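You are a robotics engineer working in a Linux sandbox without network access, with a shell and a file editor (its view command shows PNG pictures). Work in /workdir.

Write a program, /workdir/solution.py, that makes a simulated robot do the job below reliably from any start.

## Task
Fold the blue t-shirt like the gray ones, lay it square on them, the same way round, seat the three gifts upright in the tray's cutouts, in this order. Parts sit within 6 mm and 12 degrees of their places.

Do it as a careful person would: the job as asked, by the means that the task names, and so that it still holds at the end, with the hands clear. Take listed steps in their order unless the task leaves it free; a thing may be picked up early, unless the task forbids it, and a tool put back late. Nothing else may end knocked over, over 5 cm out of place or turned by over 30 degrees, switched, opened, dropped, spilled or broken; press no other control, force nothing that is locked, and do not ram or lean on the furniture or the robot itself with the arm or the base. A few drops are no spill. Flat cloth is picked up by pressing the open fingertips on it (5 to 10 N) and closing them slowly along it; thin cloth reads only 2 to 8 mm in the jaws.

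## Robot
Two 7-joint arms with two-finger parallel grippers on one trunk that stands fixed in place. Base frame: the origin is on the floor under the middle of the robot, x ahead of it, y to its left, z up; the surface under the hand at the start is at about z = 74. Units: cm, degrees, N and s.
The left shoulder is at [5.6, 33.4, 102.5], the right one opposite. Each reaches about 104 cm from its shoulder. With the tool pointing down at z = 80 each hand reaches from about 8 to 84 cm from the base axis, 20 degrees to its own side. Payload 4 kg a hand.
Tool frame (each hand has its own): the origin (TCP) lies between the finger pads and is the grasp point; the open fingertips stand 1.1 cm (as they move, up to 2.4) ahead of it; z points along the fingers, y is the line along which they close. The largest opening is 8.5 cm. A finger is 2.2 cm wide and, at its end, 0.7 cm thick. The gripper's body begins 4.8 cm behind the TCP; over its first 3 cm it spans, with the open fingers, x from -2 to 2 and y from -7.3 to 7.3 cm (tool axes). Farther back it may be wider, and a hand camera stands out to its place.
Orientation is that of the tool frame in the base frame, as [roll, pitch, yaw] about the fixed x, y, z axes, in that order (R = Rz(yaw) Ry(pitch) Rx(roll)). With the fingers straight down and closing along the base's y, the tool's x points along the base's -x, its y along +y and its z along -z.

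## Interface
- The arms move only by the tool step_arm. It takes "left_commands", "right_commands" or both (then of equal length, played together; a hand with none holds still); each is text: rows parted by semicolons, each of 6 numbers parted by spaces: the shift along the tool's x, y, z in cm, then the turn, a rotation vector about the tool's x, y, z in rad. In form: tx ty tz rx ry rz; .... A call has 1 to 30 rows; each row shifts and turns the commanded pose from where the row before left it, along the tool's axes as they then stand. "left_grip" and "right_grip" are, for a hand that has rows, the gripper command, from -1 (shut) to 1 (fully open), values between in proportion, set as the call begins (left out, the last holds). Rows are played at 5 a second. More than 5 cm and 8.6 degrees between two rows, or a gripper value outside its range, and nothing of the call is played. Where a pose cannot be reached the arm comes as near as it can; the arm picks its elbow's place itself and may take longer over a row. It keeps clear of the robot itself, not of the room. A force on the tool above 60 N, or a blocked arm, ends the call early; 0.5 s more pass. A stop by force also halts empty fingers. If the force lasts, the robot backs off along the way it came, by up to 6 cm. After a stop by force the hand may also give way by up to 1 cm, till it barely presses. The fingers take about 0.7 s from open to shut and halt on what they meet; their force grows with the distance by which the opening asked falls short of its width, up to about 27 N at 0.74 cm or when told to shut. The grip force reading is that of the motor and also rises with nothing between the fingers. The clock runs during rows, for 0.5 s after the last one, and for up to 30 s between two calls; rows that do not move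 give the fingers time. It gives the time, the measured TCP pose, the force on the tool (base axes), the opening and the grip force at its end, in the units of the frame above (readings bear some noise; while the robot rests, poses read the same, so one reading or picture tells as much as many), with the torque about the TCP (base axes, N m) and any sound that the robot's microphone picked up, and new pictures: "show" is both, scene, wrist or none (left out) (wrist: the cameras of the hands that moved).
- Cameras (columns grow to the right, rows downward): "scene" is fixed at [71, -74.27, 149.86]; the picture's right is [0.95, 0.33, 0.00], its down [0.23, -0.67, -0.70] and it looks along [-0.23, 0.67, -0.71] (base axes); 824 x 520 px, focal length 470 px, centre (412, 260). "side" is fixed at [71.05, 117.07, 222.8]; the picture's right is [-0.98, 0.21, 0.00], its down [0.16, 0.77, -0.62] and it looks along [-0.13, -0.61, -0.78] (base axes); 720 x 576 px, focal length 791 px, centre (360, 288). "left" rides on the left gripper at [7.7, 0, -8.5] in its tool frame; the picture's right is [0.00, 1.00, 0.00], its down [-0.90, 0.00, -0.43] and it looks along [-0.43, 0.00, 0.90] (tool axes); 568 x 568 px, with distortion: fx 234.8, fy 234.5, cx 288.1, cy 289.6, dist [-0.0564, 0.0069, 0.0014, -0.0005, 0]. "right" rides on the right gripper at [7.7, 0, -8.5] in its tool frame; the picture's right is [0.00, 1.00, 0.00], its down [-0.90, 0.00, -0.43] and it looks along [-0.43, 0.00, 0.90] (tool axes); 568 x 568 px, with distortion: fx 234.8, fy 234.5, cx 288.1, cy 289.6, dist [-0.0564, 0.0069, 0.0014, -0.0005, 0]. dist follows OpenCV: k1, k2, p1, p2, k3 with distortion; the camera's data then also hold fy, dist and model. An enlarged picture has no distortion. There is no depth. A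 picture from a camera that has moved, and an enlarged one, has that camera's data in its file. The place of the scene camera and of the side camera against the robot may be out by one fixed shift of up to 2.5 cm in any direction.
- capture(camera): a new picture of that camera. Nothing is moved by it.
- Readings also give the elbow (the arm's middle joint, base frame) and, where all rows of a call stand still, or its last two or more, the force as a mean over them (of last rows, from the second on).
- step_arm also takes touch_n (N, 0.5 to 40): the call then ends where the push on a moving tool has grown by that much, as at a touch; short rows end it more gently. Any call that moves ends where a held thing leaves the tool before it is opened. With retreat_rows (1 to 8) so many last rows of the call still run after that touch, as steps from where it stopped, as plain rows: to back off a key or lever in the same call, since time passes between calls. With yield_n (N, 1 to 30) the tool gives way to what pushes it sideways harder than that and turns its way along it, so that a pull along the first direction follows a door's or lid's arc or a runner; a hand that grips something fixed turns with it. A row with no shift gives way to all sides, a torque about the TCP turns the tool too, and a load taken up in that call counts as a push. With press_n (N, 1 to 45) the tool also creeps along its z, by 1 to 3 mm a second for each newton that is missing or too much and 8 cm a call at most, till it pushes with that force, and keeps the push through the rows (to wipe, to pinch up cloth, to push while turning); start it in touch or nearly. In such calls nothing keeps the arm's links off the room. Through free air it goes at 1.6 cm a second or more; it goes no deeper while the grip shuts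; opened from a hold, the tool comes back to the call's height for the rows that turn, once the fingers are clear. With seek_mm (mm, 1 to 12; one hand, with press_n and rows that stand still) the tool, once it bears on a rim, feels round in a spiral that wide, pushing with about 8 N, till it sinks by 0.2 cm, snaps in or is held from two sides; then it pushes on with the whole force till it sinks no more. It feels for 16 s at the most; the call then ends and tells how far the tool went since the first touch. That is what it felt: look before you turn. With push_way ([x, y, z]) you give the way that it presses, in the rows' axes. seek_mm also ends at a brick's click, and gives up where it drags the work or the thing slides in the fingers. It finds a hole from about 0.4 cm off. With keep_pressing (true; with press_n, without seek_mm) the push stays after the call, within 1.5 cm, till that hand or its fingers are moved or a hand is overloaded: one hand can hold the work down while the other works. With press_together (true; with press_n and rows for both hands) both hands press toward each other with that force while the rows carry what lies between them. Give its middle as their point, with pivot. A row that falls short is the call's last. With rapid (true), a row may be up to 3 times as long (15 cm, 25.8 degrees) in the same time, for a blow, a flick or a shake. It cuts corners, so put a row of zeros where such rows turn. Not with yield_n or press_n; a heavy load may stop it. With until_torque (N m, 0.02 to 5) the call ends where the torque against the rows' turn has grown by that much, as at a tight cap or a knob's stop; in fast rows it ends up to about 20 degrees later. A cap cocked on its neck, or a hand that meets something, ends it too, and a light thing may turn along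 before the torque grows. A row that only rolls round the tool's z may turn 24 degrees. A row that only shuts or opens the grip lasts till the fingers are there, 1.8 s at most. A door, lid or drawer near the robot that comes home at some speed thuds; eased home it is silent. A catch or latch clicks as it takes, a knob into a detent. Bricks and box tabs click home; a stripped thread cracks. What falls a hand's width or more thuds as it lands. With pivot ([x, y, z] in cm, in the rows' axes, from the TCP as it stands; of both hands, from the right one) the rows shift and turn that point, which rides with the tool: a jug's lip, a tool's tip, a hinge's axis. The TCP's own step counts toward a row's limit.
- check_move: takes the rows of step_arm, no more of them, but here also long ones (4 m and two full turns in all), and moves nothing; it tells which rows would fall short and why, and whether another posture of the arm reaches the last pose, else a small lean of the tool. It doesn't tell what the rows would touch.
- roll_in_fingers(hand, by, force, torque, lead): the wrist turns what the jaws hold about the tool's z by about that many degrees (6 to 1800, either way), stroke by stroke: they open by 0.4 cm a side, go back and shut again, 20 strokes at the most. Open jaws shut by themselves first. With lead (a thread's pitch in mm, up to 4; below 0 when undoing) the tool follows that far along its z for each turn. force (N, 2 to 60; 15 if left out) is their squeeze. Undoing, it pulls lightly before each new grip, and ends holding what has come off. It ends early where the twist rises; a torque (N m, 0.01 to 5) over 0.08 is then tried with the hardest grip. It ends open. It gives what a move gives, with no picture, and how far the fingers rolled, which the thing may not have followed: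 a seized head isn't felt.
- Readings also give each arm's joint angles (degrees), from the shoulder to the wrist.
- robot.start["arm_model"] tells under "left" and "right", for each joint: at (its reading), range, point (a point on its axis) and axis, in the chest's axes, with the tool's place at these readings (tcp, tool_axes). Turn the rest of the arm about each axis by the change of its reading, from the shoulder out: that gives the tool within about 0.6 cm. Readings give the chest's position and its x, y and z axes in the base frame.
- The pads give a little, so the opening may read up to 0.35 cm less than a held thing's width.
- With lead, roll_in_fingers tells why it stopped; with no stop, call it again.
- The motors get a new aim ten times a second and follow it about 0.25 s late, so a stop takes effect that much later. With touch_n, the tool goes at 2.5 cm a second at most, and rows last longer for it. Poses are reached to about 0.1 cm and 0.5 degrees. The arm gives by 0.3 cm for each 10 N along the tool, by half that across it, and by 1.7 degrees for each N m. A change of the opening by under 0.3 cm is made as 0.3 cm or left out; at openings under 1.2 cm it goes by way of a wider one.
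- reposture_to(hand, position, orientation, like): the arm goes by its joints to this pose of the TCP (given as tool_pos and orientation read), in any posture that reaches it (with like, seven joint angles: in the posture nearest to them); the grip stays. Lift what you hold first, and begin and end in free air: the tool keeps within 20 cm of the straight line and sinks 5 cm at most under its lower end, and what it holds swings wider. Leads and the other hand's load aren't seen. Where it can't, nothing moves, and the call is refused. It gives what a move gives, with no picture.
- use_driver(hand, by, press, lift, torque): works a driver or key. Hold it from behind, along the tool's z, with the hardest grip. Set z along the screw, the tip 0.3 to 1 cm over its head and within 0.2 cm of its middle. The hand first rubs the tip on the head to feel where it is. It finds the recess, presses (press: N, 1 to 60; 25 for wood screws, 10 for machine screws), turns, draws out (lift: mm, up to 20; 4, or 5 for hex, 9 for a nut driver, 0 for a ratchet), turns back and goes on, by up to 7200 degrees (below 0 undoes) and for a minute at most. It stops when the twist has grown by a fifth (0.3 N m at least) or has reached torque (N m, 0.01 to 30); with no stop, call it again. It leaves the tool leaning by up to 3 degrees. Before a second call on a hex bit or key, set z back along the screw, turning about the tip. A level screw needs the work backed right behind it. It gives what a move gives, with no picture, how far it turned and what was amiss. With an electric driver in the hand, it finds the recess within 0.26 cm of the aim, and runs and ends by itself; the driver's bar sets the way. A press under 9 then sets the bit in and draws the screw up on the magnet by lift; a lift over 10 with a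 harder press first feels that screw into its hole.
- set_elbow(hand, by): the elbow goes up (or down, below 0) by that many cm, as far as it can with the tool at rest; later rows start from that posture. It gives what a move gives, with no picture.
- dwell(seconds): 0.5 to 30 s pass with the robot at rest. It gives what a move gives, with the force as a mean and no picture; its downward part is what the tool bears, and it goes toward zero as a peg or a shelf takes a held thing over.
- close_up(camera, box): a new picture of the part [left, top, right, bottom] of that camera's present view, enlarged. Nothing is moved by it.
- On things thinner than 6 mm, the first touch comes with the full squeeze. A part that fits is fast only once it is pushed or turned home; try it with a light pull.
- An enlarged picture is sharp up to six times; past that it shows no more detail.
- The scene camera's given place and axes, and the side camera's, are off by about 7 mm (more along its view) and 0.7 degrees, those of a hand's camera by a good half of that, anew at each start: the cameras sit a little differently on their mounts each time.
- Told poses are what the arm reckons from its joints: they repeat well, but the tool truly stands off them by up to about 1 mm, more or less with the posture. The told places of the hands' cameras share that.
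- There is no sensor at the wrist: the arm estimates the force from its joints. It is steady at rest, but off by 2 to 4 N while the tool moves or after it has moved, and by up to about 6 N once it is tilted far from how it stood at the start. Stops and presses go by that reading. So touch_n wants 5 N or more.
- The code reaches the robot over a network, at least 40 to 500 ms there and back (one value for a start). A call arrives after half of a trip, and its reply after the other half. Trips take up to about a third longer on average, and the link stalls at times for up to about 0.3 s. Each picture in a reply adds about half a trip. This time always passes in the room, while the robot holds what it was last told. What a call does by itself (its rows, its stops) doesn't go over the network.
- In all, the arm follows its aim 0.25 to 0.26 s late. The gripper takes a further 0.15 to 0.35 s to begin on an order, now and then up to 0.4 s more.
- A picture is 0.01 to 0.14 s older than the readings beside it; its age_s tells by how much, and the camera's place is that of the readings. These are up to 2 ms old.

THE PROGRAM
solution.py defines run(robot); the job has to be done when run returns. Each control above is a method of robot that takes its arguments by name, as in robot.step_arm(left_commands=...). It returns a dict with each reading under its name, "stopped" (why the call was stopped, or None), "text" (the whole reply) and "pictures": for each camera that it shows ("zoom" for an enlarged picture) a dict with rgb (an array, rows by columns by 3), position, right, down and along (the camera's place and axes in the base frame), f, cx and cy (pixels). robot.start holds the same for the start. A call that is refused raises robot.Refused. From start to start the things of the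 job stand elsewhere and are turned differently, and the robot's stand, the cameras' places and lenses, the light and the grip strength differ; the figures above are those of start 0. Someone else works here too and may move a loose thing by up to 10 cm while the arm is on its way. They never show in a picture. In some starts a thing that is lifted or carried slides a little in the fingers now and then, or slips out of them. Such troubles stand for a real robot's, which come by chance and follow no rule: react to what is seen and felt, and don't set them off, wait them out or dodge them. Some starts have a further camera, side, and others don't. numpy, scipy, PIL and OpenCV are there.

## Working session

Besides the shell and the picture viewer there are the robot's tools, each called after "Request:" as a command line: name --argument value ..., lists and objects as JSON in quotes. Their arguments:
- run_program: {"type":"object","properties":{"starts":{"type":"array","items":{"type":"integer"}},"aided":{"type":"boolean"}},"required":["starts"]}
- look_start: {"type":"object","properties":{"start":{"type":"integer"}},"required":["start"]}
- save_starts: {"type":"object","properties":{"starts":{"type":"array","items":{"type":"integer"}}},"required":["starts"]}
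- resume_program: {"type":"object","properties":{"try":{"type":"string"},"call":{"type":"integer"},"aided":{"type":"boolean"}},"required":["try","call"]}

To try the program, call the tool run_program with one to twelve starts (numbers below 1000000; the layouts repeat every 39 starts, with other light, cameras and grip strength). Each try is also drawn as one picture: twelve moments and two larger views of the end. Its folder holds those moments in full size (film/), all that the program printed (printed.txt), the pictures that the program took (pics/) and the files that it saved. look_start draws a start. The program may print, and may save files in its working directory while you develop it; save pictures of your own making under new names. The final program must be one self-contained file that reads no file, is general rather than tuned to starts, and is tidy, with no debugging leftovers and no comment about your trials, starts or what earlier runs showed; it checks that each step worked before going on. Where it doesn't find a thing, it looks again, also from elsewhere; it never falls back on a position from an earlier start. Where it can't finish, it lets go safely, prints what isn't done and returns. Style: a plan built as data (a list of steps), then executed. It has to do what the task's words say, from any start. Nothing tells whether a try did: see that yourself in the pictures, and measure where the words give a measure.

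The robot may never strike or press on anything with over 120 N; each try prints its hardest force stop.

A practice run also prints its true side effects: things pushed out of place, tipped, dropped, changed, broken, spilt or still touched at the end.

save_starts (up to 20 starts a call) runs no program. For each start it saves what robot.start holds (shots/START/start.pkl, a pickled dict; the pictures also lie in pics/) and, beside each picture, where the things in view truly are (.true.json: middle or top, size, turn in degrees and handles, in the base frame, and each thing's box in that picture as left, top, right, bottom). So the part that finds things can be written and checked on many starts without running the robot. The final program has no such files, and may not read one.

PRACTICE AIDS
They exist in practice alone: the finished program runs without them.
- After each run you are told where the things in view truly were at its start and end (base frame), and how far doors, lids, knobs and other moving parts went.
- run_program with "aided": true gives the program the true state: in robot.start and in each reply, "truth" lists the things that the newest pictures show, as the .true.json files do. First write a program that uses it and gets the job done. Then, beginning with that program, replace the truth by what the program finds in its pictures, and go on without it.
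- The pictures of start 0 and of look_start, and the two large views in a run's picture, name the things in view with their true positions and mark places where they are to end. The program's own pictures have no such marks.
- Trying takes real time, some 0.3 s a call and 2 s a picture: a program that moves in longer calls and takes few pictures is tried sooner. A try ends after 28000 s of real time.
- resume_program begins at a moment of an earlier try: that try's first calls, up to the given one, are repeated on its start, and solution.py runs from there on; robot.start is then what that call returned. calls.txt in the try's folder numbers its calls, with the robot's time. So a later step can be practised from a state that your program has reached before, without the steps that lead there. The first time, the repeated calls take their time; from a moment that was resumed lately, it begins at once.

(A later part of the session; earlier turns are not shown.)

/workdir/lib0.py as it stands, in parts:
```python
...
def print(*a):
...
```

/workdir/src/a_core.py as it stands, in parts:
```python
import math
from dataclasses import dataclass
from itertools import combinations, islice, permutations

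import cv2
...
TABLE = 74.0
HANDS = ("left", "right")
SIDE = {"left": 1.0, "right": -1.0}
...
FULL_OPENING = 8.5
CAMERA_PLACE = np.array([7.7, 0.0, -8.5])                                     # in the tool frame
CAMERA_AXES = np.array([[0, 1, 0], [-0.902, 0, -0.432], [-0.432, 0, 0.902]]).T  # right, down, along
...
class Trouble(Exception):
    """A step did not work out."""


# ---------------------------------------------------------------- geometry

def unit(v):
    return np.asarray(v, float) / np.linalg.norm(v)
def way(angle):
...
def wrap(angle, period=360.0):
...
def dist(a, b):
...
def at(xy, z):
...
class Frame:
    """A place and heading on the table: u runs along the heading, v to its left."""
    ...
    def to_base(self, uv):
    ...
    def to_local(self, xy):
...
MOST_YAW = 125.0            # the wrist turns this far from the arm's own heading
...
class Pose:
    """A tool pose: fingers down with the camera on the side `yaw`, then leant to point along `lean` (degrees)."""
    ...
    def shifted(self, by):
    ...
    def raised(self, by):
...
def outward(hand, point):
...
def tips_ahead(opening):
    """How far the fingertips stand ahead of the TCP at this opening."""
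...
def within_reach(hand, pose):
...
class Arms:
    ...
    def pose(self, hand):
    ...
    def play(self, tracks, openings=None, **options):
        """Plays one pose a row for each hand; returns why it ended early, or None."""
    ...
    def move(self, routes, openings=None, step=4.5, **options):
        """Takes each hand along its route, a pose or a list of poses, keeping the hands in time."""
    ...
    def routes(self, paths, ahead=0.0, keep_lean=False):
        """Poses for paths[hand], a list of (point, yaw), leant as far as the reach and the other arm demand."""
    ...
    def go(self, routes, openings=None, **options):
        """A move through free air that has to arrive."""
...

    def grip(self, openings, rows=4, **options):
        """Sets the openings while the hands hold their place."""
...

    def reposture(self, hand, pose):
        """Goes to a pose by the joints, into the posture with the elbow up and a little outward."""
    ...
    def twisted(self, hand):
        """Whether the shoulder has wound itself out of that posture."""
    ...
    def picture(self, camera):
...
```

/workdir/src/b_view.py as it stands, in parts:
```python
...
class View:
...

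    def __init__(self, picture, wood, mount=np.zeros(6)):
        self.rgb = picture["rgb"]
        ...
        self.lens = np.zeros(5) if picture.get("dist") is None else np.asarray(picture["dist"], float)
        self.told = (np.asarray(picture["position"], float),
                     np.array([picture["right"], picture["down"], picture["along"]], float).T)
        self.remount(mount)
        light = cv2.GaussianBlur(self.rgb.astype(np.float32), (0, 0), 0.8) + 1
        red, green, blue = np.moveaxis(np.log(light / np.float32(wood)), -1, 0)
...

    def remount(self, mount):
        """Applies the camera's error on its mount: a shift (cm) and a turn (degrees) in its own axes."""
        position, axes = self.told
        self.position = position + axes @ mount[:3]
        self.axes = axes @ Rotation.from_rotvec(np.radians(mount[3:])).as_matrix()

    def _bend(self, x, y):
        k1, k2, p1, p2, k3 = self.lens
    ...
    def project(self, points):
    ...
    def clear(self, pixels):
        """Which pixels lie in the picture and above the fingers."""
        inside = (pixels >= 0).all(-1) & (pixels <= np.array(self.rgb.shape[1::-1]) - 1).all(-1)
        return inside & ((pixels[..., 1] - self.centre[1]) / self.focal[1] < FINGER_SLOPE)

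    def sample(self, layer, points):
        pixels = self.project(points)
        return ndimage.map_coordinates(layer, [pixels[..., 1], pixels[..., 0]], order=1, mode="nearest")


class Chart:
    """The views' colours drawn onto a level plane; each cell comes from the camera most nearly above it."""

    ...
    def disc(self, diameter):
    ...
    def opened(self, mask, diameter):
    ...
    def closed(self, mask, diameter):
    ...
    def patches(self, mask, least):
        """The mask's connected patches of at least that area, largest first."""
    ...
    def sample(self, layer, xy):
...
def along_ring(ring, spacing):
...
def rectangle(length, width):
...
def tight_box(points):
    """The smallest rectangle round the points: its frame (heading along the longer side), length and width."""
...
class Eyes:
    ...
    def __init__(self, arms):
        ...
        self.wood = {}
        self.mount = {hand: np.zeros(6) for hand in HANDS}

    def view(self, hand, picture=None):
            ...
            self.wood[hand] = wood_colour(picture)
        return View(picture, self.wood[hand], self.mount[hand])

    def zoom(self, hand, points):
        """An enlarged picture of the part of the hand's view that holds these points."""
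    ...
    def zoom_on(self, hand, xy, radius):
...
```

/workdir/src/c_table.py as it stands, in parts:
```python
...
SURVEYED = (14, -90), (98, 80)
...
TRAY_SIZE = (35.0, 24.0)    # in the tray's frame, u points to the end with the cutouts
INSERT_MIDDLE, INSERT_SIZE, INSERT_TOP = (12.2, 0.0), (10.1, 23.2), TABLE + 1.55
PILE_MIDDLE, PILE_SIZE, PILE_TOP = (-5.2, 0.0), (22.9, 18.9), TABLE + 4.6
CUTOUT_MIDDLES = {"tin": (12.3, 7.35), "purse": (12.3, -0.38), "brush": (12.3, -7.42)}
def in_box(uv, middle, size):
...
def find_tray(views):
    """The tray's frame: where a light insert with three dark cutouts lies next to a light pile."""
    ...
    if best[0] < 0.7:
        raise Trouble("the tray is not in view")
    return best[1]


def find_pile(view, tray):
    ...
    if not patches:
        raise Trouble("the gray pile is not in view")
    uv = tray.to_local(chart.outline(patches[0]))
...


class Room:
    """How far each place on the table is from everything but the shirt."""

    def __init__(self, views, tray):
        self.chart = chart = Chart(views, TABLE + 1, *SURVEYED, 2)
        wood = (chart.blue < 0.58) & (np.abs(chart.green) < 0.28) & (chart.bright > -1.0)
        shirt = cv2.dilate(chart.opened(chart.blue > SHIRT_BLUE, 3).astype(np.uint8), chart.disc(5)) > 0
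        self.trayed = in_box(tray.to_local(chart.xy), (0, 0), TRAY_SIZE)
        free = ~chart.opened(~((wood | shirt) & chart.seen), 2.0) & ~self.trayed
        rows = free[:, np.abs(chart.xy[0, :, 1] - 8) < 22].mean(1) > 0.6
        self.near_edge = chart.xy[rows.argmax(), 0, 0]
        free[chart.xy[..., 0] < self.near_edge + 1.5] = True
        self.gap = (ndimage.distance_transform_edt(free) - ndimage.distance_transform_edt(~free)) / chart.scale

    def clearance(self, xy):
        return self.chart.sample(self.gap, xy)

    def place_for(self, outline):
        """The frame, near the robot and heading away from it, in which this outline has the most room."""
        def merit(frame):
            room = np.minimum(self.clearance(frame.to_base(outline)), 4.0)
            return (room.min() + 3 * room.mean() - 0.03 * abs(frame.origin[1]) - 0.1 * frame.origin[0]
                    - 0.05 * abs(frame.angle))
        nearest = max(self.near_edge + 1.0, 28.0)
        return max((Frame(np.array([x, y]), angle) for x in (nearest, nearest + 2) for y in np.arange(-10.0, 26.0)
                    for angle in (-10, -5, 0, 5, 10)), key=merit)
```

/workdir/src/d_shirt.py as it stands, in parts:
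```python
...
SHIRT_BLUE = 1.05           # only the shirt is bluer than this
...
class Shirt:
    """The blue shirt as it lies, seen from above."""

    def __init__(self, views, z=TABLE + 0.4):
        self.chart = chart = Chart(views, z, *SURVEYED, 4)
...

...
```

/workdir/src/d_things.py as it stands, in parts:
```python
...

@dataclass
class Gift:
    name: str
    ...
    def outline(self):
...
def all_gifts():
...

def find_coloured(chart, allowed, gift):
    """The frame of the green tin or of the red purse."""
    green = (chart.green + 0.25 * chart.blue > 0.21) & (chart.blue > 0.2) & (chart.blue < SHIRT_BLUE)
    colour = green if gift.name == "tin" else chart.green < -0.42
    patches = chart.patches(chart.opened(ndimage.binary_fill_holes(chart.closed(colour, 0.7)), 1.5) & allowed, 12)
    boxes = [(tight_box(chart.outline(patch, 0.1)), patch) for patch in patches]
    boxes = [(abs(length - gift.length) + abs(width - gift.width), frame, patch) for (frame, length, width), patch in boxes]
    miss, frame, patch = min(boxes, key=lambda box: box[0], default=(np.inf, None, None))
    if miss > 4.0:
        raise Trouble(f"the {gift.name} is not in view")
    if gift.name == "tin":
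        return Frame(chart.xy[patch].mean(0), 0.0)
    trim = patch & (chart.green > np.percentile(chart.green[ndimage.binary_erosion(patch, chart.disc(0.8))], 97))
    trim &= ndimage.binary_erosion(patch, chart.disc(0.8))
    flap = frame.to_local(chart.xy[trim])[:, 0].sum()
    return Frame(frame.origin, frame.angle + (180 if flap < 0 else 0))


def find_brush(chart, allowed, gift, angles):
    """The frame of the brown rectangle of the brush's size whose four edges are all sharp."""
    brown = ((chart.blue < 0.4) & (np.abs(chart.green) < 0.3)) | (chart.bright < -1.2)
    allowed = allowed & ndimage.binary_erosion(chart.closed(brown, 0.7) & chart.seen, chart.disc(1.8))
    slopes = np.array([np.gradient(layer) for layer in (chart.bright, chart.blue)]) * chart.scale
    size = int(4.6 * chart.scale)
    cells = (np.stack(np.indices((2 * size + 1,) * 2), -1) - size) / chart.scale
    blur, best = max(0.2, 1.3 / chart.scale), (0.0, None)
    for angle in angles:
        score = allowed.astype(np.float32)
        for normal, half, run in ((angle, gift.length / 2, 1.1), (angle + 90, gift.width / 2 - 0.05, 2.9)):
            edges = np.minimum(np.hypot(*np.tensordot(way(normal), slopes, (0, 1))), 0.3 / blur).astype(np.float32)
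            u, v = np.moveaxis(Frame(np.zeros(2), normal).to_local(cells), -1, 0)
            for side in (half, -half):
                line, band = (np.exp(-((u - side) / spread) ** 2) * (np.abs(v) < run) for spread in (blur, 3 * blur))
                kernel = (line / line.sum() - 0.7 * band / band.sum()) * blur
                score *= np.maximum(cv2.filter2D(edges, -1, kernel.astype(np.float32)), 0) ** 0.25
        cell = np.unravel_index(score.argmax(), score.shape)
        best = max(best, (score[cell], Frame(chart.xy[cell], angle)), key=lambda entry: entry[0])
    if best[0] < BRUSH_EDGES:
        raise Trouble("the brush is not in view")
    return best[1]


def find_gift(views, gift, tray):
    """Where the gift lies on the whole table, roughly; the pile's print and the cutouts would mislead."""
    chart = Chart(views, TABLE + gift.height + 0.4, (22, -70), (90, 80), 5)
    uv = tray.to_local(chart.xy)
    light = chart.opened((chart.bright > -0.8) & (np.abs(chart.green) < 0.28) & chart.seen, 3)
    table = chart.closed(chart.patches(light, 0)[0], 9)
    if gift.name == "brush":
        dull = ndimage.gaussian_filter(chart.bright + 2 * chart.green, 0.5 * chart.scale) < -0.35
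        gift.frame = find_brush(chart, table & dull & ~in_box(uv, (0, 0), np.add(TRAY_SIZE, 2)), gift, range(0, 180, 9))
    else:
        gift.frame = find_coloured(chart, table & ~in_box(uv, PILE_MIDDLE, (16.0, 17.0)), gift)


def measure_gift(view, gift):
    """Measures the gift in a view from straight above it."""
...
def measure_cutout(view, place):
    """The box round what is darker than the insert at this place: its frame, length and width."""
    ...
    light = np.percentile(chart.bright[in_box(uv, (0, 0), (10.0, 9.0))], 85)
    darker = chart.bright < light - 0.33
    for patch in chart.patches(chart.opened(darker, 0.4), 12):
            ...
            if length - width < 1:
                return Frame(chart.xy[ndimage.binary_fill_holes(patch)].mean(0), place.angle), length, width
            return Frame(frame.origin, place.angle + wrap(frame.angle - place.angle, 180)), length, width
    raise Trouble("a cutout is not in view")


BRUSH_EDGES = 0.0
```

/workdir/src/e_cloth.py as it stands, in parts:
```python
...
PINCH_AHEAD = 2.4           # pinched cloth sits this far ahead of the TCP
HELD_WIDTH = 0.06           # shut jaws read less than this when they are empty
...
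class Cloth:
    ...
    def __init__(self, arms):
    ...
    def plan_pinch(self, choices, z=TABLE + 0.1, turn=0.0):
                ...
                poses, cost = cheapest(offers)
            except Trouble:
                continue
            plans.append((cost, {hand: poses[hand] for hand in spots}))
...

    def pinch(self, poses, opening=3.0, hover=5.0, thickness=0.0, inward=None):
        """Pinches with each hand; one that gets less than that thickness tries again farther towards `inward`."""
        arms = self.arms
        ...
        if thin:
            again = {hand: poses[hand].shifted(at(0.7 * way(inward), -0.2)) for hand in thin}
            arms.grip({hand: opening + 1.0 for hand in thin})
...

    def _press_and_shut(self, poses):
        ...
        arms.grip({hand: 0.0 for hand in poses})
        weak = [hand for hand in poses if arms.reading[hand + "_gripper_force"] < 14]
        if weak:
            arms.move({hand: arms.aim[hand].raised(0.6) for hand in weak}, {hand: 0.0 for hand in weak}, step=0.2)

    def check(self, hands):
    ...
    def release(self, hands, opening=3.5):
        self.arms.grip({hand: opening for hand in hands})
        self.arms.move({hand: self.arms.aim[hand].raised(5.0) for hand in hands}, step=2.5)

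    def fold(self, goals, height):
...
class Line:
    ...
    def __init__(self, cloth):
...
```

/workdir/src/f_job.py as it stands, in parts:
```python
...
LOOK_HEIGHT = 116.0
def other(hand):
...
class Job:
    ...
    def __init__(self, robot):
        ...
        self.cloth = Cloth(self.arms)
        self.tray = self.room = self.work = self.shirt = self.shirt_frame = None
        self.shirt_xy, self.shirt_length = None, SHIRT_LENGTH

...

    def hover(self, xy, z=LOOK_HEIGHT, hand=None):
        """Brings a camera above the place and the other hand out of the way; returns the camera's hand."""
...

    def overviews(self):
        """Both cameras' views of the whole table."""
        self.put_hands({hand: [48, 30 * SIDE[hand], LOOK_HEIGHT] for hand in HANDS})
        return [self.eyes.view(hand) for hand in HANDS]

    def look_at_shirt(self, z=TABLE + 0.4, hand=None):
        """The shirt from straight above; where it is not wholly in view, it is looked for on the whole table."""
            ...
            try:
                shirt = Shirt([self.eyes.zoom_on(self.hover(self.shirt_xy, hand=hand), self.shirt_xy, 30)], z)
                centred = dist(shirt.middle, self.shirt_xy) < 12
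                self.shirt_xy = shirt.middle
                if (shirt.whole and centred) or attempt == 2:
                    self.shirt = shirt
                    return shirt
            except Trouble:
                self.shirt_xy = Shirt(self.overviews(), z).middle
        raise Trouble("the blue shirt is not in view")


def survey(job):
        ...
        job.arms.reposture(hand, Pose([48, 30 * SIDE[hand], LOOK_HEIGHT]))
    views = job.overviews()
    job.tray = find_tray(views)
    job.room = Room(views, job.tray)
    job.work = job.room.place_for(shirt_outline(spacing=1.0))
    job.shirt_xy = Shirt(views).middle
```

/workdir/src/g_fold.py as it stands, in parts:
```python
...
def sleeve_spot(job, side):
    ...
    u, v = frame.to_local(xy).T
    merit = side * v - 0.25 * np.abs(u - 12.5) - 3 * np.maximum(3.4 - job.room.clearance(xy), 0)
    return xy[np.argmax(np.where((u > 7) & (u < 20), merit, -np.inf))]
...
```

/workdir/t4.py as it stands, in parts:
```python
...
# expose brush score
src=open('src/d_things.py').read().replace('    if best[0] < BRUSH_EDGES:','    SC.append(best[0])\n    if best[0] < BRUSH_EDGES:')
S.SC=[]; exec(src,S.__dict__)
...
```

View /workdir/v/a.png

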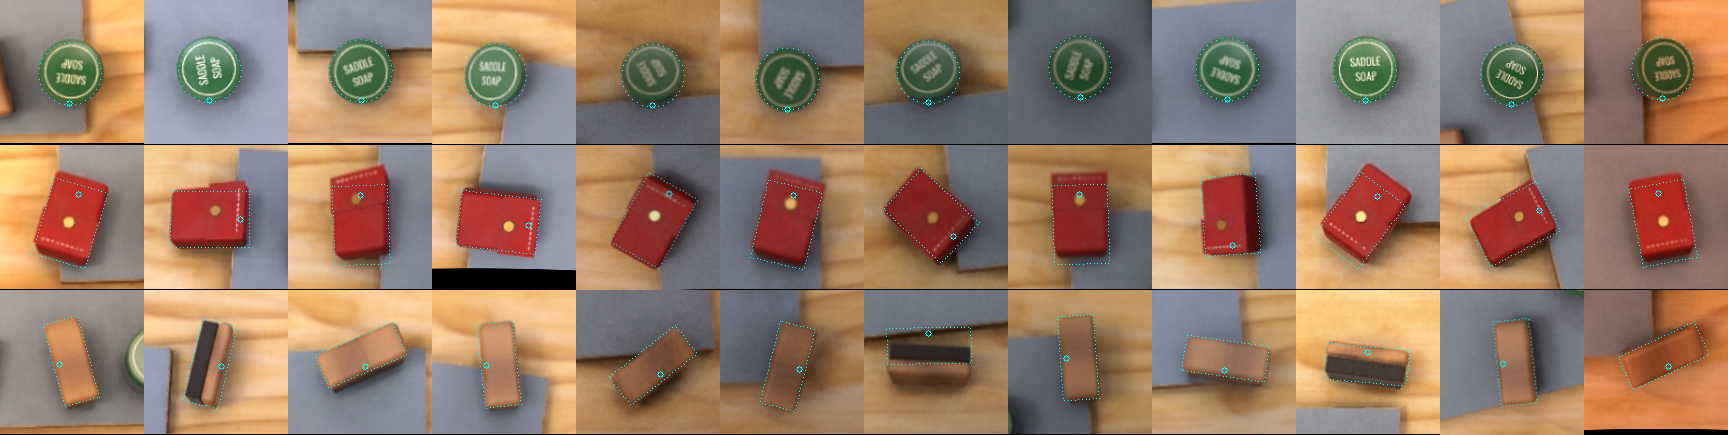

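```bash
cd /workdir; python3 - <<'E'
p='src/d_things.py'; s=open(p).read()
a=s.index('def find_coloured'); b=s.index('def find_gift')
s=s[:a]+'''def find_coloured(chart, allowed, gift):
    """The frame of the green tin or of the red purse."""
    green = (chart.green + 0.25 * chart.blue > 0.21) & (chart.blue > 0.2) & (chart.blue < SHIRT_BLUE)
    colour = green if gift.name == "tin" else chart.green < -0.33
    solid = chart.opened(ndimage.binary_fill_holes(chart.closed(chart.opened(colour, 0.15), 1.0)), 1.2)
    boxes = [(tight_box(chart.outline(patch, 0.1)), patch) for patch in chart.patches(solid & allowed, 12)]
    boxes = [(abs(length - gift.length) + abs(width - gift.width), frame, patch) for (frame, length, width), patch in boxes]
    miss, frame, patch = min(boxes, key=lambda box: box[0], default=(np.inf, None, None))
    if miss > 4.0:
        raise Trouble(f"the {gift.name} is not in view")
    if gift.name == "tin":
        return Frame(chart.xy[patch].mean(0), 0.0)
    inner = ndimage.binary_erosion(patch, chart.disc(2.0))
    button = chart.xy[inner][ndimage.gaussian_filter(chart.bright, 0.25 * chart.scale)[inner].argmax()]
    return Frame(frame.origin, frame.angle + (180 if frame.to_local(button)[0] < 0 else 0))


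def find_brush(chart, allowed, gift, angles):
    """The frame of the brown rectangle of the brush's size that has sharp edges all round."""
    brown = (np.abs(chart.green) < 0.3) & ((chart.blue < 0.4) | (chart.bright < -1.2))
    allowed = allowed & ndimage.binary_erosion(chart.closed(brown, 0.7) & chart.seen, chart.disc(1.8))
    slopes = np.array([np.gradient(layer) for layer in (chart.bright, chart.blue)]) * chart.scale
    size = int(4.6 * chart.scale)
    cells = (np.stack(np.indices((2 * size + 1,) * 2), -1) - size) / chart.scale
    blur, best = max(0.2, 1.3 / chart.scale), (0.0, None)
    for angle in angles:
        score = allowed.astype(np.float32)
        for normal, half, run in ((angle, gift.length / 2, 1.1), (angle + 90, gift.width / 2 - 0.05, 3.0)):
            edges = np.minimum(np.hypot(*np.tensordot(way(normal), slopes, (0, 1))), 0.3 / blur).astype(np.float32)
            u, v = np.moveaxis(Frame(np.zeros(2), normal).to_local(cells), -1, 0)
            for side, end in rectangle(2 * half, run):
                piece = np.abs(v - end) < run / 2
                line, band = (np.exp(-((u - side) / spread) ** 2) * piece for spread in (blur, 3 * blur))
                kernel = (line / line.sum() - 0.7 * band / band.sum()) * blur
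                score *= np.maximum(cv2.filter2D(edges, -1, kernel.astype(np.float32)), 0) ** (1 / 8)
        cell = np.unravel_index(score.argmax(), score.shape)
        best = max(best, (score[cell], Frame(chart.xy[cell], angle)), key=lambda entry: entry[0])
    if best[0] < BRUSH_EDGES:
        raise Trouble("the brush is not in view")
    return best[1]


'''+s[b:]
s=s.replace("(22, -70), (90, 80), 5)","(22, -48), (86, 78), 5)")
open(p,'w').write(s)
E
python3 t4.py | sed 's/| tin.*| brush/brush/'; python3 t5.py | cut -c1-120
```

```text
008_start0 brush 0.5 a3 sc 0.138 4.3s other 0.043 [79. 61.]
008_start1 brush 0.8 a-4 sc 0.075 3.1s other 0.035 [53. 23.]
008_start10 brush 0.6 a3 sc 0.075 4.1s other 0.032 [74. 64.]
008_start11 brush 0.3 a-6 sc 0.052 2.7s other 0.034 [41. 31.]
008_start15 brush 0.4 a0 sc 0.066 3.3s other 0.053 [ 30. -45.]
008_start22 brush 0.4 a-2 sc 0.081 3.1s other 0.057 [ 32. -22.]
008_start23 brush 0.5 a3 sc 0.125 2.8s other 0.043 [ 80. -45.]
008_start27 brush 0.5 a0 sc 0.086 3.3s other 0.062 [ 73. -47.]
008_start3 brush 0.8 a3 sc 0.063 3.1s other 0.024 [58. 35.]
008_start5 brush 0.7 a-6 sc 0.076 2.7s other 0.021 [52. 33.]
008_start7 brush 0.4 a-2 sc 0.073 2.8s other 0.041 [81. 60.]
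008_start8 brush 0.8 a-2 sc 0.062 3.6s other 0.054 [ 73. -47.]
011_start39 brush 0.5 a3 sc 0.134 3.8s other 0.049 [54. 11.]
011_start42 brush 0.5 a3 sc 0.054 2.8s other 0.031 [75. 64.]
011_start44 brush 0.1 a3 sc 0.090 3.9s other 0.050 [49. 17.]
011_start49 brush 1.2 a3 sc 0.081 4.1s other 0.031 [73. 63.]
011_start50 brush 0.5 a3 sc 0.077 3.6s other 0.038 [41. 31.]
011_start62 brush 0.7 a3 sc 0.117 4.7s other 0.049 [ 30. -45.]
013_start101 brush 0.8 a3 sc 0.119 4.2s other 0.042 [66. 46.]
013_start78 brush 0.3 a3 sc 0.143 3.5s other 0.050 [54. 11.]
013_start80 brush 0.2 a0 sc 0.116 3.9s other 0.061 [49. 12.]
013_start81 brush 0.3 a3 sc 0.070 3.8s other 0.031 [74. 64.]
013_start83 brush 0.3 a3 sc 0.086 3.1s other 0.026 [73. 66.]
013_start86 brush 105.9 a25 sc 0.077 3.9s other 0.077 [ 78. -47.]
0 | tin [ 0.1 -0.2] a0 | purse [ 0.6 -0.2] a-179 | brush [-0.1 -0.1] a0 up True 0.149 none - 5.2x5.2 a0.0 6.8x4.8 a0.6 7
1 | tin [-0.1 -0.5] a0 | purse [ 0.2 -0.5] a3 | brush [ 0.1 -0.5] a1 up False 0.092 none 0.034 5.3x5.3 a0.0 6.8x4.8 a0.8
3 | tin [-0.1  0.1] a0 | purse [0.7 0.1] a1 | brush [-0.6  0.1] a-1 up True 0.114 none - 5.4x5.3 a0.0 6.8x4.8 a-0.0 7.2x
5 | tin [ 0.3 -0.7] a0 | purse [ 0.4 -0.4] a-1 | brush [ 0.2 -0.4] a0 up True 0.105 none 0.012 5.5x5.4 a0.0 7.0x5.0 a-0.
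7 | tin [0.3 0.4] a0 | purse [0.2 0.5] a-0 | brush [0.3 0.5] a0 up True 0.114 none - 5.4x5.4 a0.0 7.0x4.9 a0.2 7.4x3.3 a
8 | tin [ 0.6 -0.3] a0 | purse [ 0.7 -0.5] a2 | brush [ 0.4 -0.4] a2 up True 0.094 none 0.031 5.5x5.5 a0.0 7.1x5.0 a0.1 
10 | tin [ 0.1 -0.6] a0 | purse [-0.1 -0.4] a2 | brush [-0.4 -0.6] a-5 up False 0.079 none - 5.4x5.4 a0.0 6.9x4.9 a-0.0 
11 | tin [-0.4  0. ] a0 | purse [0.6 0.1] a1 | brush [-0.4 -0.1] a-2 up True 0.112 none 0.032 5.3x5.3 a0.0 6.8x4.9 a0.0 
15 | tin [-0.2  0.3] a0 | purse [-0.2  0.5] a-1 | brush [-0.3  0.1] a1 up True 0.110 none - 5.5x5.5 a0.0 7.1x5.1 a-0.1 7
22 | tin [-0.1 -0.2] a0 | purse [ 0.3 -0.6] a178 | brush [ 0.2 -0.1] a0 up False 0.079 none 0.035 5.4x5.4 a0.0 6.9x4.9 a
23 | tin [ 0.2 -0. ] a0 | purse [0.6 0.1] a1 | brush [0.  0.2] a0 up True 0.123 none - 5.4x5.4 a0.0 6.9x4.9 a-0.9 7.3x3.
27 | tin [-0.3  0.6] a0 | purse [0.5 0.6] a-180 | brush [-0.5  0.6] a7 up True 0.066 none 0.062 5.2x5.2 a0.0 6.7x4.8 a-0
```

```bash
cd /workdir; cat > src/h_gifts.py <<'E'
# ---------------------------------------------------------------- seating the gifts

SIGHT_DISTANCE = 23.0       # from the same distance straight above, a camera errs by the same shift everywhere
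GRIP_DEPTH = 1.0            # the fingers hold no more of a gift than stands out of its cutout
ABOVE_BOARD = TABLE + 1.45
TRAY_FLOOR = TABLE + 0.2
ABOVE_PILE = TABLE + 15.0


def sight(job, hand, point, swing=0.0):
    """A close view with the hand's camera straight above the point."""
    heading = outward(hand, point)
    poses = [Pose(point + [0, 0, SIGHT_DISTANCE], heading + swing, lean * way(heading)) for lean in range(0, 31, 3)]
    poses = [pose.shifted(-pose.R @ CAMERA_PLACE) for pose in poses]
    job.reach(hand, next((pose for pose in poses if within_reach(hand, pose)), poses[-1]))
    return job.eyes.zoom(hand, [point + at(8 * way(angle), 0) for angle in range(0, 360, 30)])


def see_gift(job, gift, hand=None):
    """Measures the gift from close by, after a search if it is not where it was; returns the hand that looked."""
    ruled_out = []
    for _ in range(4):
        try:
            if gift.frame is None:
                find_gift(job.overviews(len(ruled_out)), gift, job.tray, ruled_out)
            looker = hand or ("left" if gift.frame.origin[1] > job.relay[1] + 8 else "right")
            for _ in range(3):
                before = gift.frame.origin
                measure_gift(sight(job, looker, at(before, TABLE + gift.height)), gift)
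                if dist(before, gift.frame.origin) < 1.0:
                    return looker
        except NotInView:
            ruled_out.append(gift.frame and gift.frame.origin)
            gift.frame = hand = None
    raise Trouble(f"the {gift.name} is nowhere to be seen")


def locate_gifts(job):
    """Finds the gifts, and a free place within both arms' reach where one hand can leave them to the other."""
    views = job.overviews()
    job.tray = find_tray(views)
    job.room = Room(views, job.tray)
    places = [np.array([x, y], float) for x in range(40, 57, 2) for y in range(-14, 23, 2)]
    places = [xy for xy in places if all(within_reach(hand, Pose(at(xy, TABLE + 10))) for hand in HANDS)]
    job.relay = max(places, key=lambda xy: min(job.room.clearance(xy[None])[0], 15) - 0.1 * dist(xy, (48, 0)))
    for gift in job.gifts.values():
        with suppress(NotInView):
            find_gift(views, gift, job.tray, [])
        see_gift(job, gift)


def calibrate(job, hand):
    """Finds how far the hand's camera sits off its told place, by looking at the tin from two opposite sides."""
    tin, places, axes = job.gifts["tin"], [], []
    point = at(tin.frame.origin, TABLE + tin.height)
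    for swing in (-90, 90):
        measure_gift(sight(job, hand, point, swing), tin)
        places.append(tin.frame.origin)
        axes.append(job.arms.pose(hand).R[:2, :2])
    shift = np.linalg.solve(axes[0] - axes[1], places[1] - places[0])
    if np.linalg.norm(shift) > 1.4:
        raise Trouble("the tin has moved between two looks")
    job.eyes.shift[hand] += at(shift, 0) @ CAMERA_AXES


def grasp_pose(xy, z, yaw, lean, span):
    """The pose in which jaws shut on that span reach down to height z, leaning about the line along which they close."""
    return Pose(at(xy, z + 1.1 * math.sin(math.radians(abs(lean)))), yaw, lean * way(yaw), tips_ahead(span))


def detour(job, start, end):
    """The corners by which a low path from one place to another keeps clear of the pile."""
    def effort(corners):
        points = [job.tray.to_local(start), *corners, job.tray.to_local(end)]
        legs = list(zip(points, points[1:]))
        return sum(dist(a, b) * (1 + 20 * in_box(np.linspace(a, b, 40), PILE_MIDDLE, np.add(PILE_SIZE, 10)).mean()) + 1
                   for a, b in legs)
    corners = [(u, v) for u in (13.0, -24.0) for v in (17.0, -17.0)]
    best = min((route for count in range(3) for route in permutations(corners, count)), key=effort)
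    return [job.tray.to_base(corner) for corner in best]


def check_hold(job, hand, gift, span):
    if abs(job.arms.width(hand) + 0.15 - span) > 0.75:
        raise Trouble(f"the {hand} hand does not hold the {gift.name}")


def take(job, hand, gift, pose, span):
    arms = job.arms
    arms.settle(hand, [pose.raised(7.0), pose.raised(3.0)], min(span + 2.6, FULL_OPENING))
    if arms.move({hand: pose}, step=0.5, touch_n=7):
        arms.move({hand: arms.aim[hand].raised(0.4)})
    arms.grip({hand: 0.0})
    check_hold(job, hand, gift, span)


def carry(job, hand, goal, z):
    """Takes what the hand holds round the pile to above the goal, with the TCP at height z."""
    start = job.arms.aim[hand]
    corners = detour(job, start.p[:2], goal.p[:2])
    route = [Pose(at(start.p, z), start.yaw, start.lean)] + [Pose(at(xy, z), goal.yaw, goal.lean) for xy in corners]
    job.arms.go({hand: route + [Pose(at(goal.p, z), goal.yaw, goal.lean)]}, step=3.0)


def let_go(job, hand, span):
    """Opens the jaws a little, and takes the hand straight up."""
    arms = job.arms
    arms.grip({hand: min(span + 1.4, FULL_OPENING)})
    start = arms.aim[hand]
    rise = arms.routes({hand: [(at(start.p, max(ABOVE_PILE, start.p[2] + 5)), start.yaw)]}, keep_lean=True)
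    arms.go({hand: [start.raised(1.5), start.raised(4.0)] + rise[hand]})


def set_down(job, hand, gift, pose, span, highest):
    """Lowers the gift till it stands on the table, which it meets at most that far above the pose."""
    job.arms.go({hand: pose.raised(highest + 0.5)}, step=2.0)
    check_hold(job, hand, gift, span)
    job.arms.move({hand: pose.raised(-0.6)}, step=0.25, touch_n=6)
    let_go(job, hand, span)


def askew(job, gift, angle):
    """How far that heading is from the one in which the right hand wants the gift."""
    return abs(wrap(angle - outward("right", job.relay), gift.period if gift.upright else 360))


def plan_relay(job, hand, gift):
    """The poses to take the gift and to put it down at the relay place, and the span that the jaws shut on."""
    frame, offers = gift.frame, []
    pile = job.tray.to_base(PILE_MIDDLE + along_ring(rectangle(*np.add(PILE_SIZE, 4)), 0.5))
    others = cKDTree(np.vstack([pile] + [each.outline() for each in job.gifts.values() if each is not gift and each.frame]))
    here, there = outward(hand, frame.origin), outward(hand, job.relay)
    for swing in range(0, 360, 15 if gift.length == gift.width else 90):
        yaw, span = here + wrap(frame.angle + swing - here), gift.length if swing % 180 else gift.width
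        fingers = [(u, side * (span / 2 + v)) for u in (-1.1, 0, 1.1) for v in np.arange(0.5, 2.6, 0.5) for side in (1, -1)]
        room = others.query(Frame(frame.origin, yaw).to_base(fingers))[0].min()
        cost = 10 * max(1.2 - room, 0) + (span - gift.width) + 0.01 * abs(yaw - here)
        if abs(yaw - here) <= MOST_YAW:
            offers += [(cost + 0.01 * abs(turn) + 0.1 * askew(job, gift, frame.angle + there + turn - yaw) + 0.2 * abs(lean),
                        yaw, there + turn, lean, span) for turn in range(-120, 121, 10) for lean in range(-24, 25, 6)]
    for _, yaw, last_yaw, lean, span in sorted(offers):
        first = grasp_pose(frame.origin, ABOVE_BOARD, yaw, lean, span)
        last = grasp_pose(job.relay, TABLE + 0.3, last_yaw, lean, span)
        if within_reach(hand, first.raised(6)) and within_reach(hand, last.raised(7)):
            return first, last, span
    raise Trouble(f"the {gift.name} is out of reach")


def ready(job, gift):
    """Whether the gift lies on the bare table, near the relay place and turned to suit the right hand."""
    xy = gift.frame.origin
    return (job.room.clearance(xy[None])[0] > 7 and within_reach("right", Pose(at(xy, TABLE + 12)))
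            and dist(xy, job.relay) < (12 if gift.upright else 4) and askew(job, gift, gift.frame.angle) < (95 if gift.upright else 25))


def bring_gift(job, name):
    """Puts the gift down flat at the relay place."""
    gift = job.gifts[name]
    for _ in range(4):
        hand = see_gift(job, gift)
        if ready(job, gift):
            return
        first, last, span = plan_relay(job, hand, gift)
        take(job, hand, gift, first, span)
        carry(job, hand, last, first.p[2] + 5.0)
        gift.frame = Frame(job.relay, gift.frame.angle + last.yaw - first.yaw)
        set_down(job, hand, gift, last, span, 2.0)
    raise Trouble(f"the {name} does not lie where it should")


def stand_brush_up(job):
    """Takes a brush that lies on its side by its ends and rolls it onto its bristles."""
    brush, hand = job.gifts["brush"], "right"
    for _ in range(3):
        if brush.upright:
            return
        heading, ahead = outward(hand, brush.frame.origin), tips_ahead(brush.length) - 0.6
        top = heading + wrap(brush.frame.angle - 90 - heading)
        first = Pose(at(brush.frame.to_base([0, -0.6]), TABLE + 1.6), top, -28 * way(top), ahead)
        last = Pose(at(brush.frame.origin, TABLE + 2.0), top, 58 * way(top), ahead)
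        take(job, hand, brush, first, brush.length)
        job.arms.go({hand: [first.raised(4.0), last.raised(4.0)]})
        set_down(job, hand, brush, last, brush.length, 0.6)
        bring_gift(job, brush.name)
    raise Trouble("the brush does not stand upright")


def see_cutout(job, gift):
    """The cutout's frame and size, from close by."""
    place = Frame(job.tray.to_base(CUTOUT_MIDDLES[gift.name]), job.tray.angle)
    for _ in range(3):
        try:
            found = measure_cutout(sight(job, "right", at(place.origin, INSERT_TOP)), place)
        except NotInView:
            job.tray = find_tray(job.overviews())
            place = Frame(job.tray.to_base(CUTOUT_MIDDLES[gift.name]), job.tray.angle)
            continue
        if dist(found[0].origin, place.origin) < 1.2:
            return found
        place = found[0]
    raise Trouble(f"the {gift.name}'s cutout is not in view")


def plan_seating(job, gift, cutout):
    """The poses to take the gift and to seat it, with the least lean that the reach allows."""
    here, there = (outward("right", frame.origin) for frame in (gift.frame, cutout))
    yaws = here + wrap(gift.frame.angle - here, gift.period), there + wrap(cutout.angle - there)
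    for lean in sorted(range(-24, 25, 3), key=abs):
        first, last = (grasp_pose(frame.origin, floor + gift.height - GRIP_DEPTH, yaw, lean, gift.width)
                       for frame, floor, yaw in zip((gift.frame, cutout), (TABLE, TRAY_FLOOR), yaws))
        if within_reach("right", first.raised(5)) and within_reach("right", last.raised(4)):
            return first, last
    raise Trouble(f"the {gift.name}'s cutout is out of reach")


def seat_gift(job, name):
    """Lowers the gift into its cutout, feeling for it if need be, and checks that it sits there."""
    gift, arms, hand = job.gifts[name], job.arms, "right"
    cutout, length, width = see_cutout(job, gift)
    if see_gift(job, gift) != hand or not (gift.upright and ready(job, gift)):
        raise Trouble(f"the {name} has been moved")
    first, last = plan_seating(job, gift, cutout)
    take(job, hand, gift, first, gift.width)
    carry(job, hand, last, last.p[2] + 4.2)
    gift.frame = cutout
    arms.settle(hand, [last.raised(INSERT_TOP - TRAY_FLOOR + 0.6)])
    check_hold(job, hand, gift, gift.width)

    def sunk():
        return arms.pose(hand).p[2] < last.p[2] + 0.6

    arms.move({hand: last.raised(-0.3)}, step=0.25, touch_n=6)
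    if not sunk():
        arms.play({hand: [arms.aim[hand]] * 3}, press_n=9, seek_mm=6, push_way=(-arms.aim[hand].R[2]).tolist())
    if not sunk():
        carry(job, hand, first, last.p[2] + 4.2)
        gift.frame = Frame(first.p[:2], first.yaw)
        set_down(job, hand, gift, first, gift.width, 1.0)
        raise Trouble(f"the {name} does not go into its cutout")
    let_go(job, hand, gift.width)
    filled, filled_length, filled_width = see_cutout(job, gift)
    if dist(filled.origin, cutout.origin) > 1.5 or max(filled_length - length, filled_width - width) > 0.55:
        raise Trouble(f"the {name} sits askew")
E
cat > src/i_plan.py <<'E'
# ---------------------------------------------------------------- the plan

@dataclass
class Step:
    """Each action checks its own outcome; after trouble the plan goes back to the step `redo`, or tries this one again."""
    name: str
    action: Callable
    args: tuple = ()
    redo: str = ""
    tries: int = 4


SPREAD = "spread the shirt out face down"
PLAN = [
    Step("look over the table", survey),
    Step(SPREAD, spread_shirt, tries=2),
    Step("fold the shirt's right side in", fold_side, ("right",), SPREAD),
    Step("fold the shirt's left side in", fold_side, ("left",), SPREAD),
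    Step("fold the shirt's hem up", fold_hem_up, (), SPREAD),
    Step("lay the shirt on the pile", stack_shirt, (), SPREAD),
    Step("square the shirt with the pile", square_shirt, (), SPREAD),
    Step("find the gifts", locate_gifts),
    Step("calibrate the left camera", calibrate, ("left",), "find the gifts"),
    Step("bring the tin", bring_gift, ("tin",), tries=6),
    Step("calibrate the right camera", calibrate, ("right",), "bring the tin"),
    Step("seat the tin", seat_gift, ("tin",), "bring the tin", 6),
    Step("bring the purse", bring_gift, ("purse",), tries=6),
    Step("seat the purse", seat_gift, ("purse",), "bring the purse", 6),
    Step("bring the brush", bring_gift, ("brush",), tries=6),
    Step("stand the brush up", stand_brush_up, (), "bring the brush"),
    Step("seat the brush", seat_gift, ("brush",), "bring the brush", 6),
    Step("take the hands away", Job.park),
]


def empty_hands(job):
    """Puts down whatever the hands hold, lets go and lifts them clear."""
    arms = job.arms
    for hand in HANDS:
        if arms.width(hand) > 2.0 and arms.reading[hand + "_gripper_force"] > 8:
            start = arms.aim[hand]
            arms.move({hand: start.raised(TABLE + 0.5 - start.point(PINCH_AHEAD)[2])}, step=0.4, touch_n=6)
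            let_go(job, hand, arms.width(hand))
    put_shirt_down(job)


def run(robot):
    job = Job(robot)
    names, failures, index = [step.name for step in PLAN], Counter(), 0
    while index < len(PLAN):
        step = PLAN[index]
        try:
            step.action(job, *step.args)
            index += 1
        except (Trouble, robot.Refused) as trouble:
            print(f"{step.name}: {trouble}")
            with suppress(Trouble, robot.Refused):
                empty_hands(job)
            failures[step.name] += 1
            if failures[step.name] >= step.tries:
                with suppress(Trouble, robot.Refused):
                    job.park()
                print("Not done: " + "; ".join(names[index:]))
                return
            index = names.index(step.redo or step.name)
    print("The shirt lies folded on the pile and the three gifts are seated.")
E
python3 - <<'E'
def sub(p,*pairs):
    s=open(p).read()
    for a,b in pairs:
        assert a in s,(p,a); s=s.replace(a,b)
    open(p,'w').write(s)
sub('src/a_core.py',
("from dataclasses import dataclass\nfrom itertools import combinations, islice, permutations\n","from collections import Counter\nfrom contextlib import suppress\nfrom dataclasses import dataclass\nfrom itertools import combinations, islice, permutations\nfrom typing import Callable\n"),
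('''    """A step did not work out."""
''','''    """A step did not work out."""


class NotInView(Trouble):
    """A picture does not show what was looked for."""
'''),
('''    def grip(self, openings''','''    def settle(self, hand, route, opening=None):
        """Follows the route, comes to rest, and takes out what the readings show to be amiss."""
        self.go({hand: route + route[-1:] * 2}, opening and {hand: opening}, step=3.0)
        self.aim[hand] = self.pose(hand)
        self.go({hand: route[-1]})

    def grip(self, openings'''))
sub('src/b_view.py',
("wood, mount=np.zeros(6)):","wood, shift=np.zeros(3)):"),
('''        self.told = (np.asarray(picture["position"], float),
                     np.array([picture["right"], picture["down"], picture["along"]], float).T)
        self.remount(mount)
''','''        self.axes = np.array([picture["right"], picture["down"], picture["along"]], float).T
        self.position = np.asarray(picture["position"], float) + self.axes @ shift
'''),
('''    def remount(self, mount):
        """Applies the camera's error on its mount: a shift (cm) and a turn (degrees) in its own axes."""
        position, axes = self.told
        self.position = position + axes @ mount[:3]
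        self.axes = axes @ Rotation.from_rotvec(np.radians(mount[3:])).as_matrix()

''',''),
("        self.mount = {hand: np.zeros(6) for hand in HANDS}\n","        self.shift = {hand: np.zeros(3) for hand in HANDS}      # each camera's error, in its own axes\n"),
("self.mount[hand])","self.shift[hand])"),
('''    def sample(self, layer, points):
        pixels = self.project(points)
        return ndimage.map_coordinates(layer, [pixels[..., 1], pixels[..., 0]], order=1, mode="nearest")

''',''),
("FINGER_SLOPE)\n\n\nclass Chart","FINGER_SLOPE)\n\n\nclass Chart") if False else ("class Chart:","class Chart:"))
sub('src/d_things.py',
('raise Trouble(f"the {gift.name} is not in view")','raise NotInView(f"the {gift.name} is not in view")'),
('raise Trouble("the brush is not in view")','raise NotInView("the brush is not in view")'),
('raise Trouble("a cutout is not in view")','raise NotInView("a cutout is not in view")'),
("def find_brush(chart, allowed, gift, angles):","def find_brush(chart, allowed, gift, angles, least=0.05):"),
("best[0] < BRUSH_EDGES","best[0] < least"),("\n\nBRUSH_EDGES = 0.0\n",""),
("def find_gift(views, gift, tray):","def find_gift(views, gift, tray, ruled_out):"),
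("(22, -48), (86, 78), 5)","(22, -55 if ruled_out else -25), (86, 78), 5)"),
("    table = chart.closed(chart.patches(light, 0)[0], 9)\n","""    table = chart.closed(chart.patches(light, 0)[0], 9)
    for place in ruled_out:
        if place is not None:
            table &= np.linalg.norm(chart.xy - place, axis=-1) > 3
"""),
("gift, range(0, 180, 9))","gift,\n                                range(0, 180, 9), 0.03)"),
("darker = chart.bright < light - 0.33","darker = ndimage.binary_fill_holes(chart.bright < light - 0.33)"),
("chart.xy[ndimage.binary_fill_holes(patch)].mean(0)","chart.xy[patch].mean(0)"))
sub('src/c_table.py',
('raise Trouble("the tray is not in view")','raise NotInView("the tray is not in view")'),
('raise Trouble("the gray pile is not in view")','raise NotInView("the gray pile is not in view")'))
s=open('src/c_table.py').read(); a=s.index('    def __init__(self, views, tray):'); b=s.index('    def clearance')
s=s[:a]+'''    def __init__(self, views, tray):
        self.chart = chart = Chart(views, TABLE + 1, *SURVEYED, 2)
        self.known = in_box(tray.to_local(chart.xy), (0, 0), TRAY_SIZE)
        self.taken = ~chart.seen
        self._mark(chart, 5.0)
        rows = ~chart.opened(self.taken, 2.0)[:, np.abs(chart.xy[0, :, 1] - 8) < 22]
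        self.near_edge = chart.xy[(rows.mean(1) > 0.6).argmax(), 0, 0]
        self._measure()

    def _mark(self, chart, fringe):
        wood = (chart.blue < 0.58) & (np.abs(chart.green) < 0.28) & (chart.bright > -1.0)
        shirt = cv2.dilate(chart.opened(chart.blue > SHIRT_BLUE, 2).astype(np.uint8), chart.disc(fringe)) > 0
        self.taken = np.where(chart.seen & ~shirt, ~wood, self.taken)

    def _measure(self):
        chart = self.chart
        free = ~(chart.opened(self.taken, 2.0) | self.known) | (chart.xy[..., 0] < self.near_edge + 1.5)
        self.gap = (ndimage.distance_transform_edt(free) - ndimage.distance_transform_edt(~free)) / chart.scale

    def update(self, view):
        self._mark(Chart([view], TABLE + 1, *SURVEYED, 2), 2.5)
        self._measure()

    def add(self, outline):
        """Marks a thing that its colour does not tell from the table."""
        self.known |= self.chart.filled(outline)
        self._measure()

'''+s[b:]
s=s.replace('''        return self.chart.sample(self.gap, xy)''','''        return self.chart.sample(self.gap, np.atleast_2d(xy)).reshape(np.shape(xy)[:-1])''')
open('src/c_table.py','w').write(s)
s=open('src/h_gifts.py').read().replace("clearance(xy[None])[0]","clearance(xy)"); open('src/h_gifts.py','w').write(s)
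sub('src/d_shirt.py',('raise Trouble("the blue shirt is not in view")','raise NotInView("the blue shirt is not in view")'),("@dataclass\nclass Corner","@dataclass(eq=False)\nclass Corner"))
sub('src/e_cloth.py',
('''    def pinch(self, poses, opening=3.0, hover=5.0, thickness=0.0, inward=None):
        """Pinches with each hand; one that gets less than that thickness tries again farther towards `inward`."""''',
'''    def pinch(self, poses, middle, opening=3.0, hover=5.0, thickness=HELD_WIDTH):
        """Pinches with each hand; one that gets less than that thickness tries again nearer to the cloth's middle."""'''),
("at(0.7 * way(inward), -0.2)","at(0.8 * unit(middle - poses[hand].p[:2]), -0.2)"),
('''        weak = [hand for hand in poses if arms.reading[hand + "_gripper_force"] < 14]
        if weak:
            arms.move({hand: arms.aim[hand].raised(0.6) for hand in weak}, {hand: 0.0 for hand in weak}, step=0.2)
''',''),
('''        self.arms.grip({hand: opening for hand in hands})
        self.arms.move({hand: self.arms.aim[hand].raised(5.0) for hand in hands}, step=2.5)
''','''        """Opens the jaws and goes straight up, so that cloth which clings to a finger falls back in its place."""
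        arms = self.arms
        arms.grip({hand: opening for hand in hands})
        starts = {hand: arms.aim[hand] for hand in hands}
        rise = arms.routes({hand: [(at(start.p, max(start.p[2] + 6, TABLE + 26)), start.yaw)]
                            for hand, start in starts.items()}, keep_lean=True)
        arms.move({hand: [start.raised(2.0), start.raised(4.5)] + rise[hand] for hand, start in starts.items()})
'''))
sub('src/f_job.py',
("self.tray = self.room = self.work = self.shirt = self.shirt_frame = None","self.tray = self.pile = self.room = self.work = self.relay = self.shirt = self.shirt_frame = None\n        self.gifts = all_gifts()"),
('''    def hover(self, xy''','''    def park(self, hands=HANDS):
        places = {hand: [40, 48 * SIDE[hand], 108] for hand in hands}
        if any(dist(self.arms.aim[hand].p, place) > 3 for hand, place in places.items()):
            self.put_hands(places)

    def reach(self, hand, pose):
        """Takes one empty hand to a pose above the things on the table, with the other hand out of the way."""
        self.park([other(hand)])
        route = self.arms.routes({hand: [(pose.p, pose.yaw)]})[hand][:-1] + [pose] * 2
        if self.arms.move({hand: route}) or self.arms.twisted(hand):
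            self.arms.reposture(hand, pose)

    def hover(self, xy'''),
('''    def overviews(self):
        """Both cameras' views of the whole table."""
        self.put_hands({hand: [48, 30 * SIDE[hand], LOOK_HEIGHT] for hand in HANDS})''','''    def overviews(self, attempt=0):
        """Both cameras' views of the whole table; each further attempt looks from elsewhere."""
        x, y = ((48, 30), (42, 20), (54, 40))[attempt % 3]
        self.put_hands({hand: [x, y * SIDE[hand], LOOK_HEIGHT] for hand in HANDS})'''),
('''                shirt = Shirt([self.eyes.zoom_on(self.hover(self.shirt_xy, hand=hand), self.shirt_xy, 30)], z)
''','''                view = self.eyes.zoom_on(self.hover(self.shirt_xy), self.shirt_xy, 30)
                shirt = Shirt([view], z)
'''),("z=TABLE + 0.4, hand=None):","z=TABLE + 0.4):"),
("                    self.shirt = shirt\n","                    self.shirt = shirt\n                    self.room.update(view)\n"),
('''            except Trouble:
                self.shirt_xy = Shirt(self.overviews(), z).middle''','''            except NotInView:
                self.shirt_xy = Shirt(self.overviews(attempt), z).middle'''),
('''    views = job.overviews()
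    job.tray = find_tray(views)
    job.room = Room(views, job.tray)
''','''    views = job.find_tray()
    job.room, brush = Room(views, job.tray), job.gifts["brush"]
    with suppress(NotInView):
        find_gift(views, brush, job.tray, [])
        job.room.add(brush.outline())
'''),
('''    def look_at_shirt''','''    def find_tray(self):
        """Finds the tray on the whole table; returns the views that show it."""
        for attempt in range(3):
            with suppress(NotInView):
                views = self.overviews(attempt)
                self.tray = find_tray(views)
                return views
        raise Trouble("the tray is nowhere to be seen")

    def look_at_shirt'''))
sub('src/h_gifts.py',('''    views = job.overviews()
    job.tray = find_tray(views)
''','''    views = job.find_tray()
'''),("            job.tray = find_tray(job.overviews())\n","            job.find_tray()\n"),
("        with suppress(NotInView):\n            find_gift(views, gift, job.tray, [])","        gift.frame = None\n        with suppress(NotInView):\n            find_gift(views, gift, job.tray, [])"))
E
grep -n "FINGER_SLOPE" -A3 src/b_view.py
```

```text
44:        return inside & ((pixels[..., 1] - self.centre[1]) / self.focal[1] < FINGER_SLOPE)
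45-
46-
47-class Chart:
```

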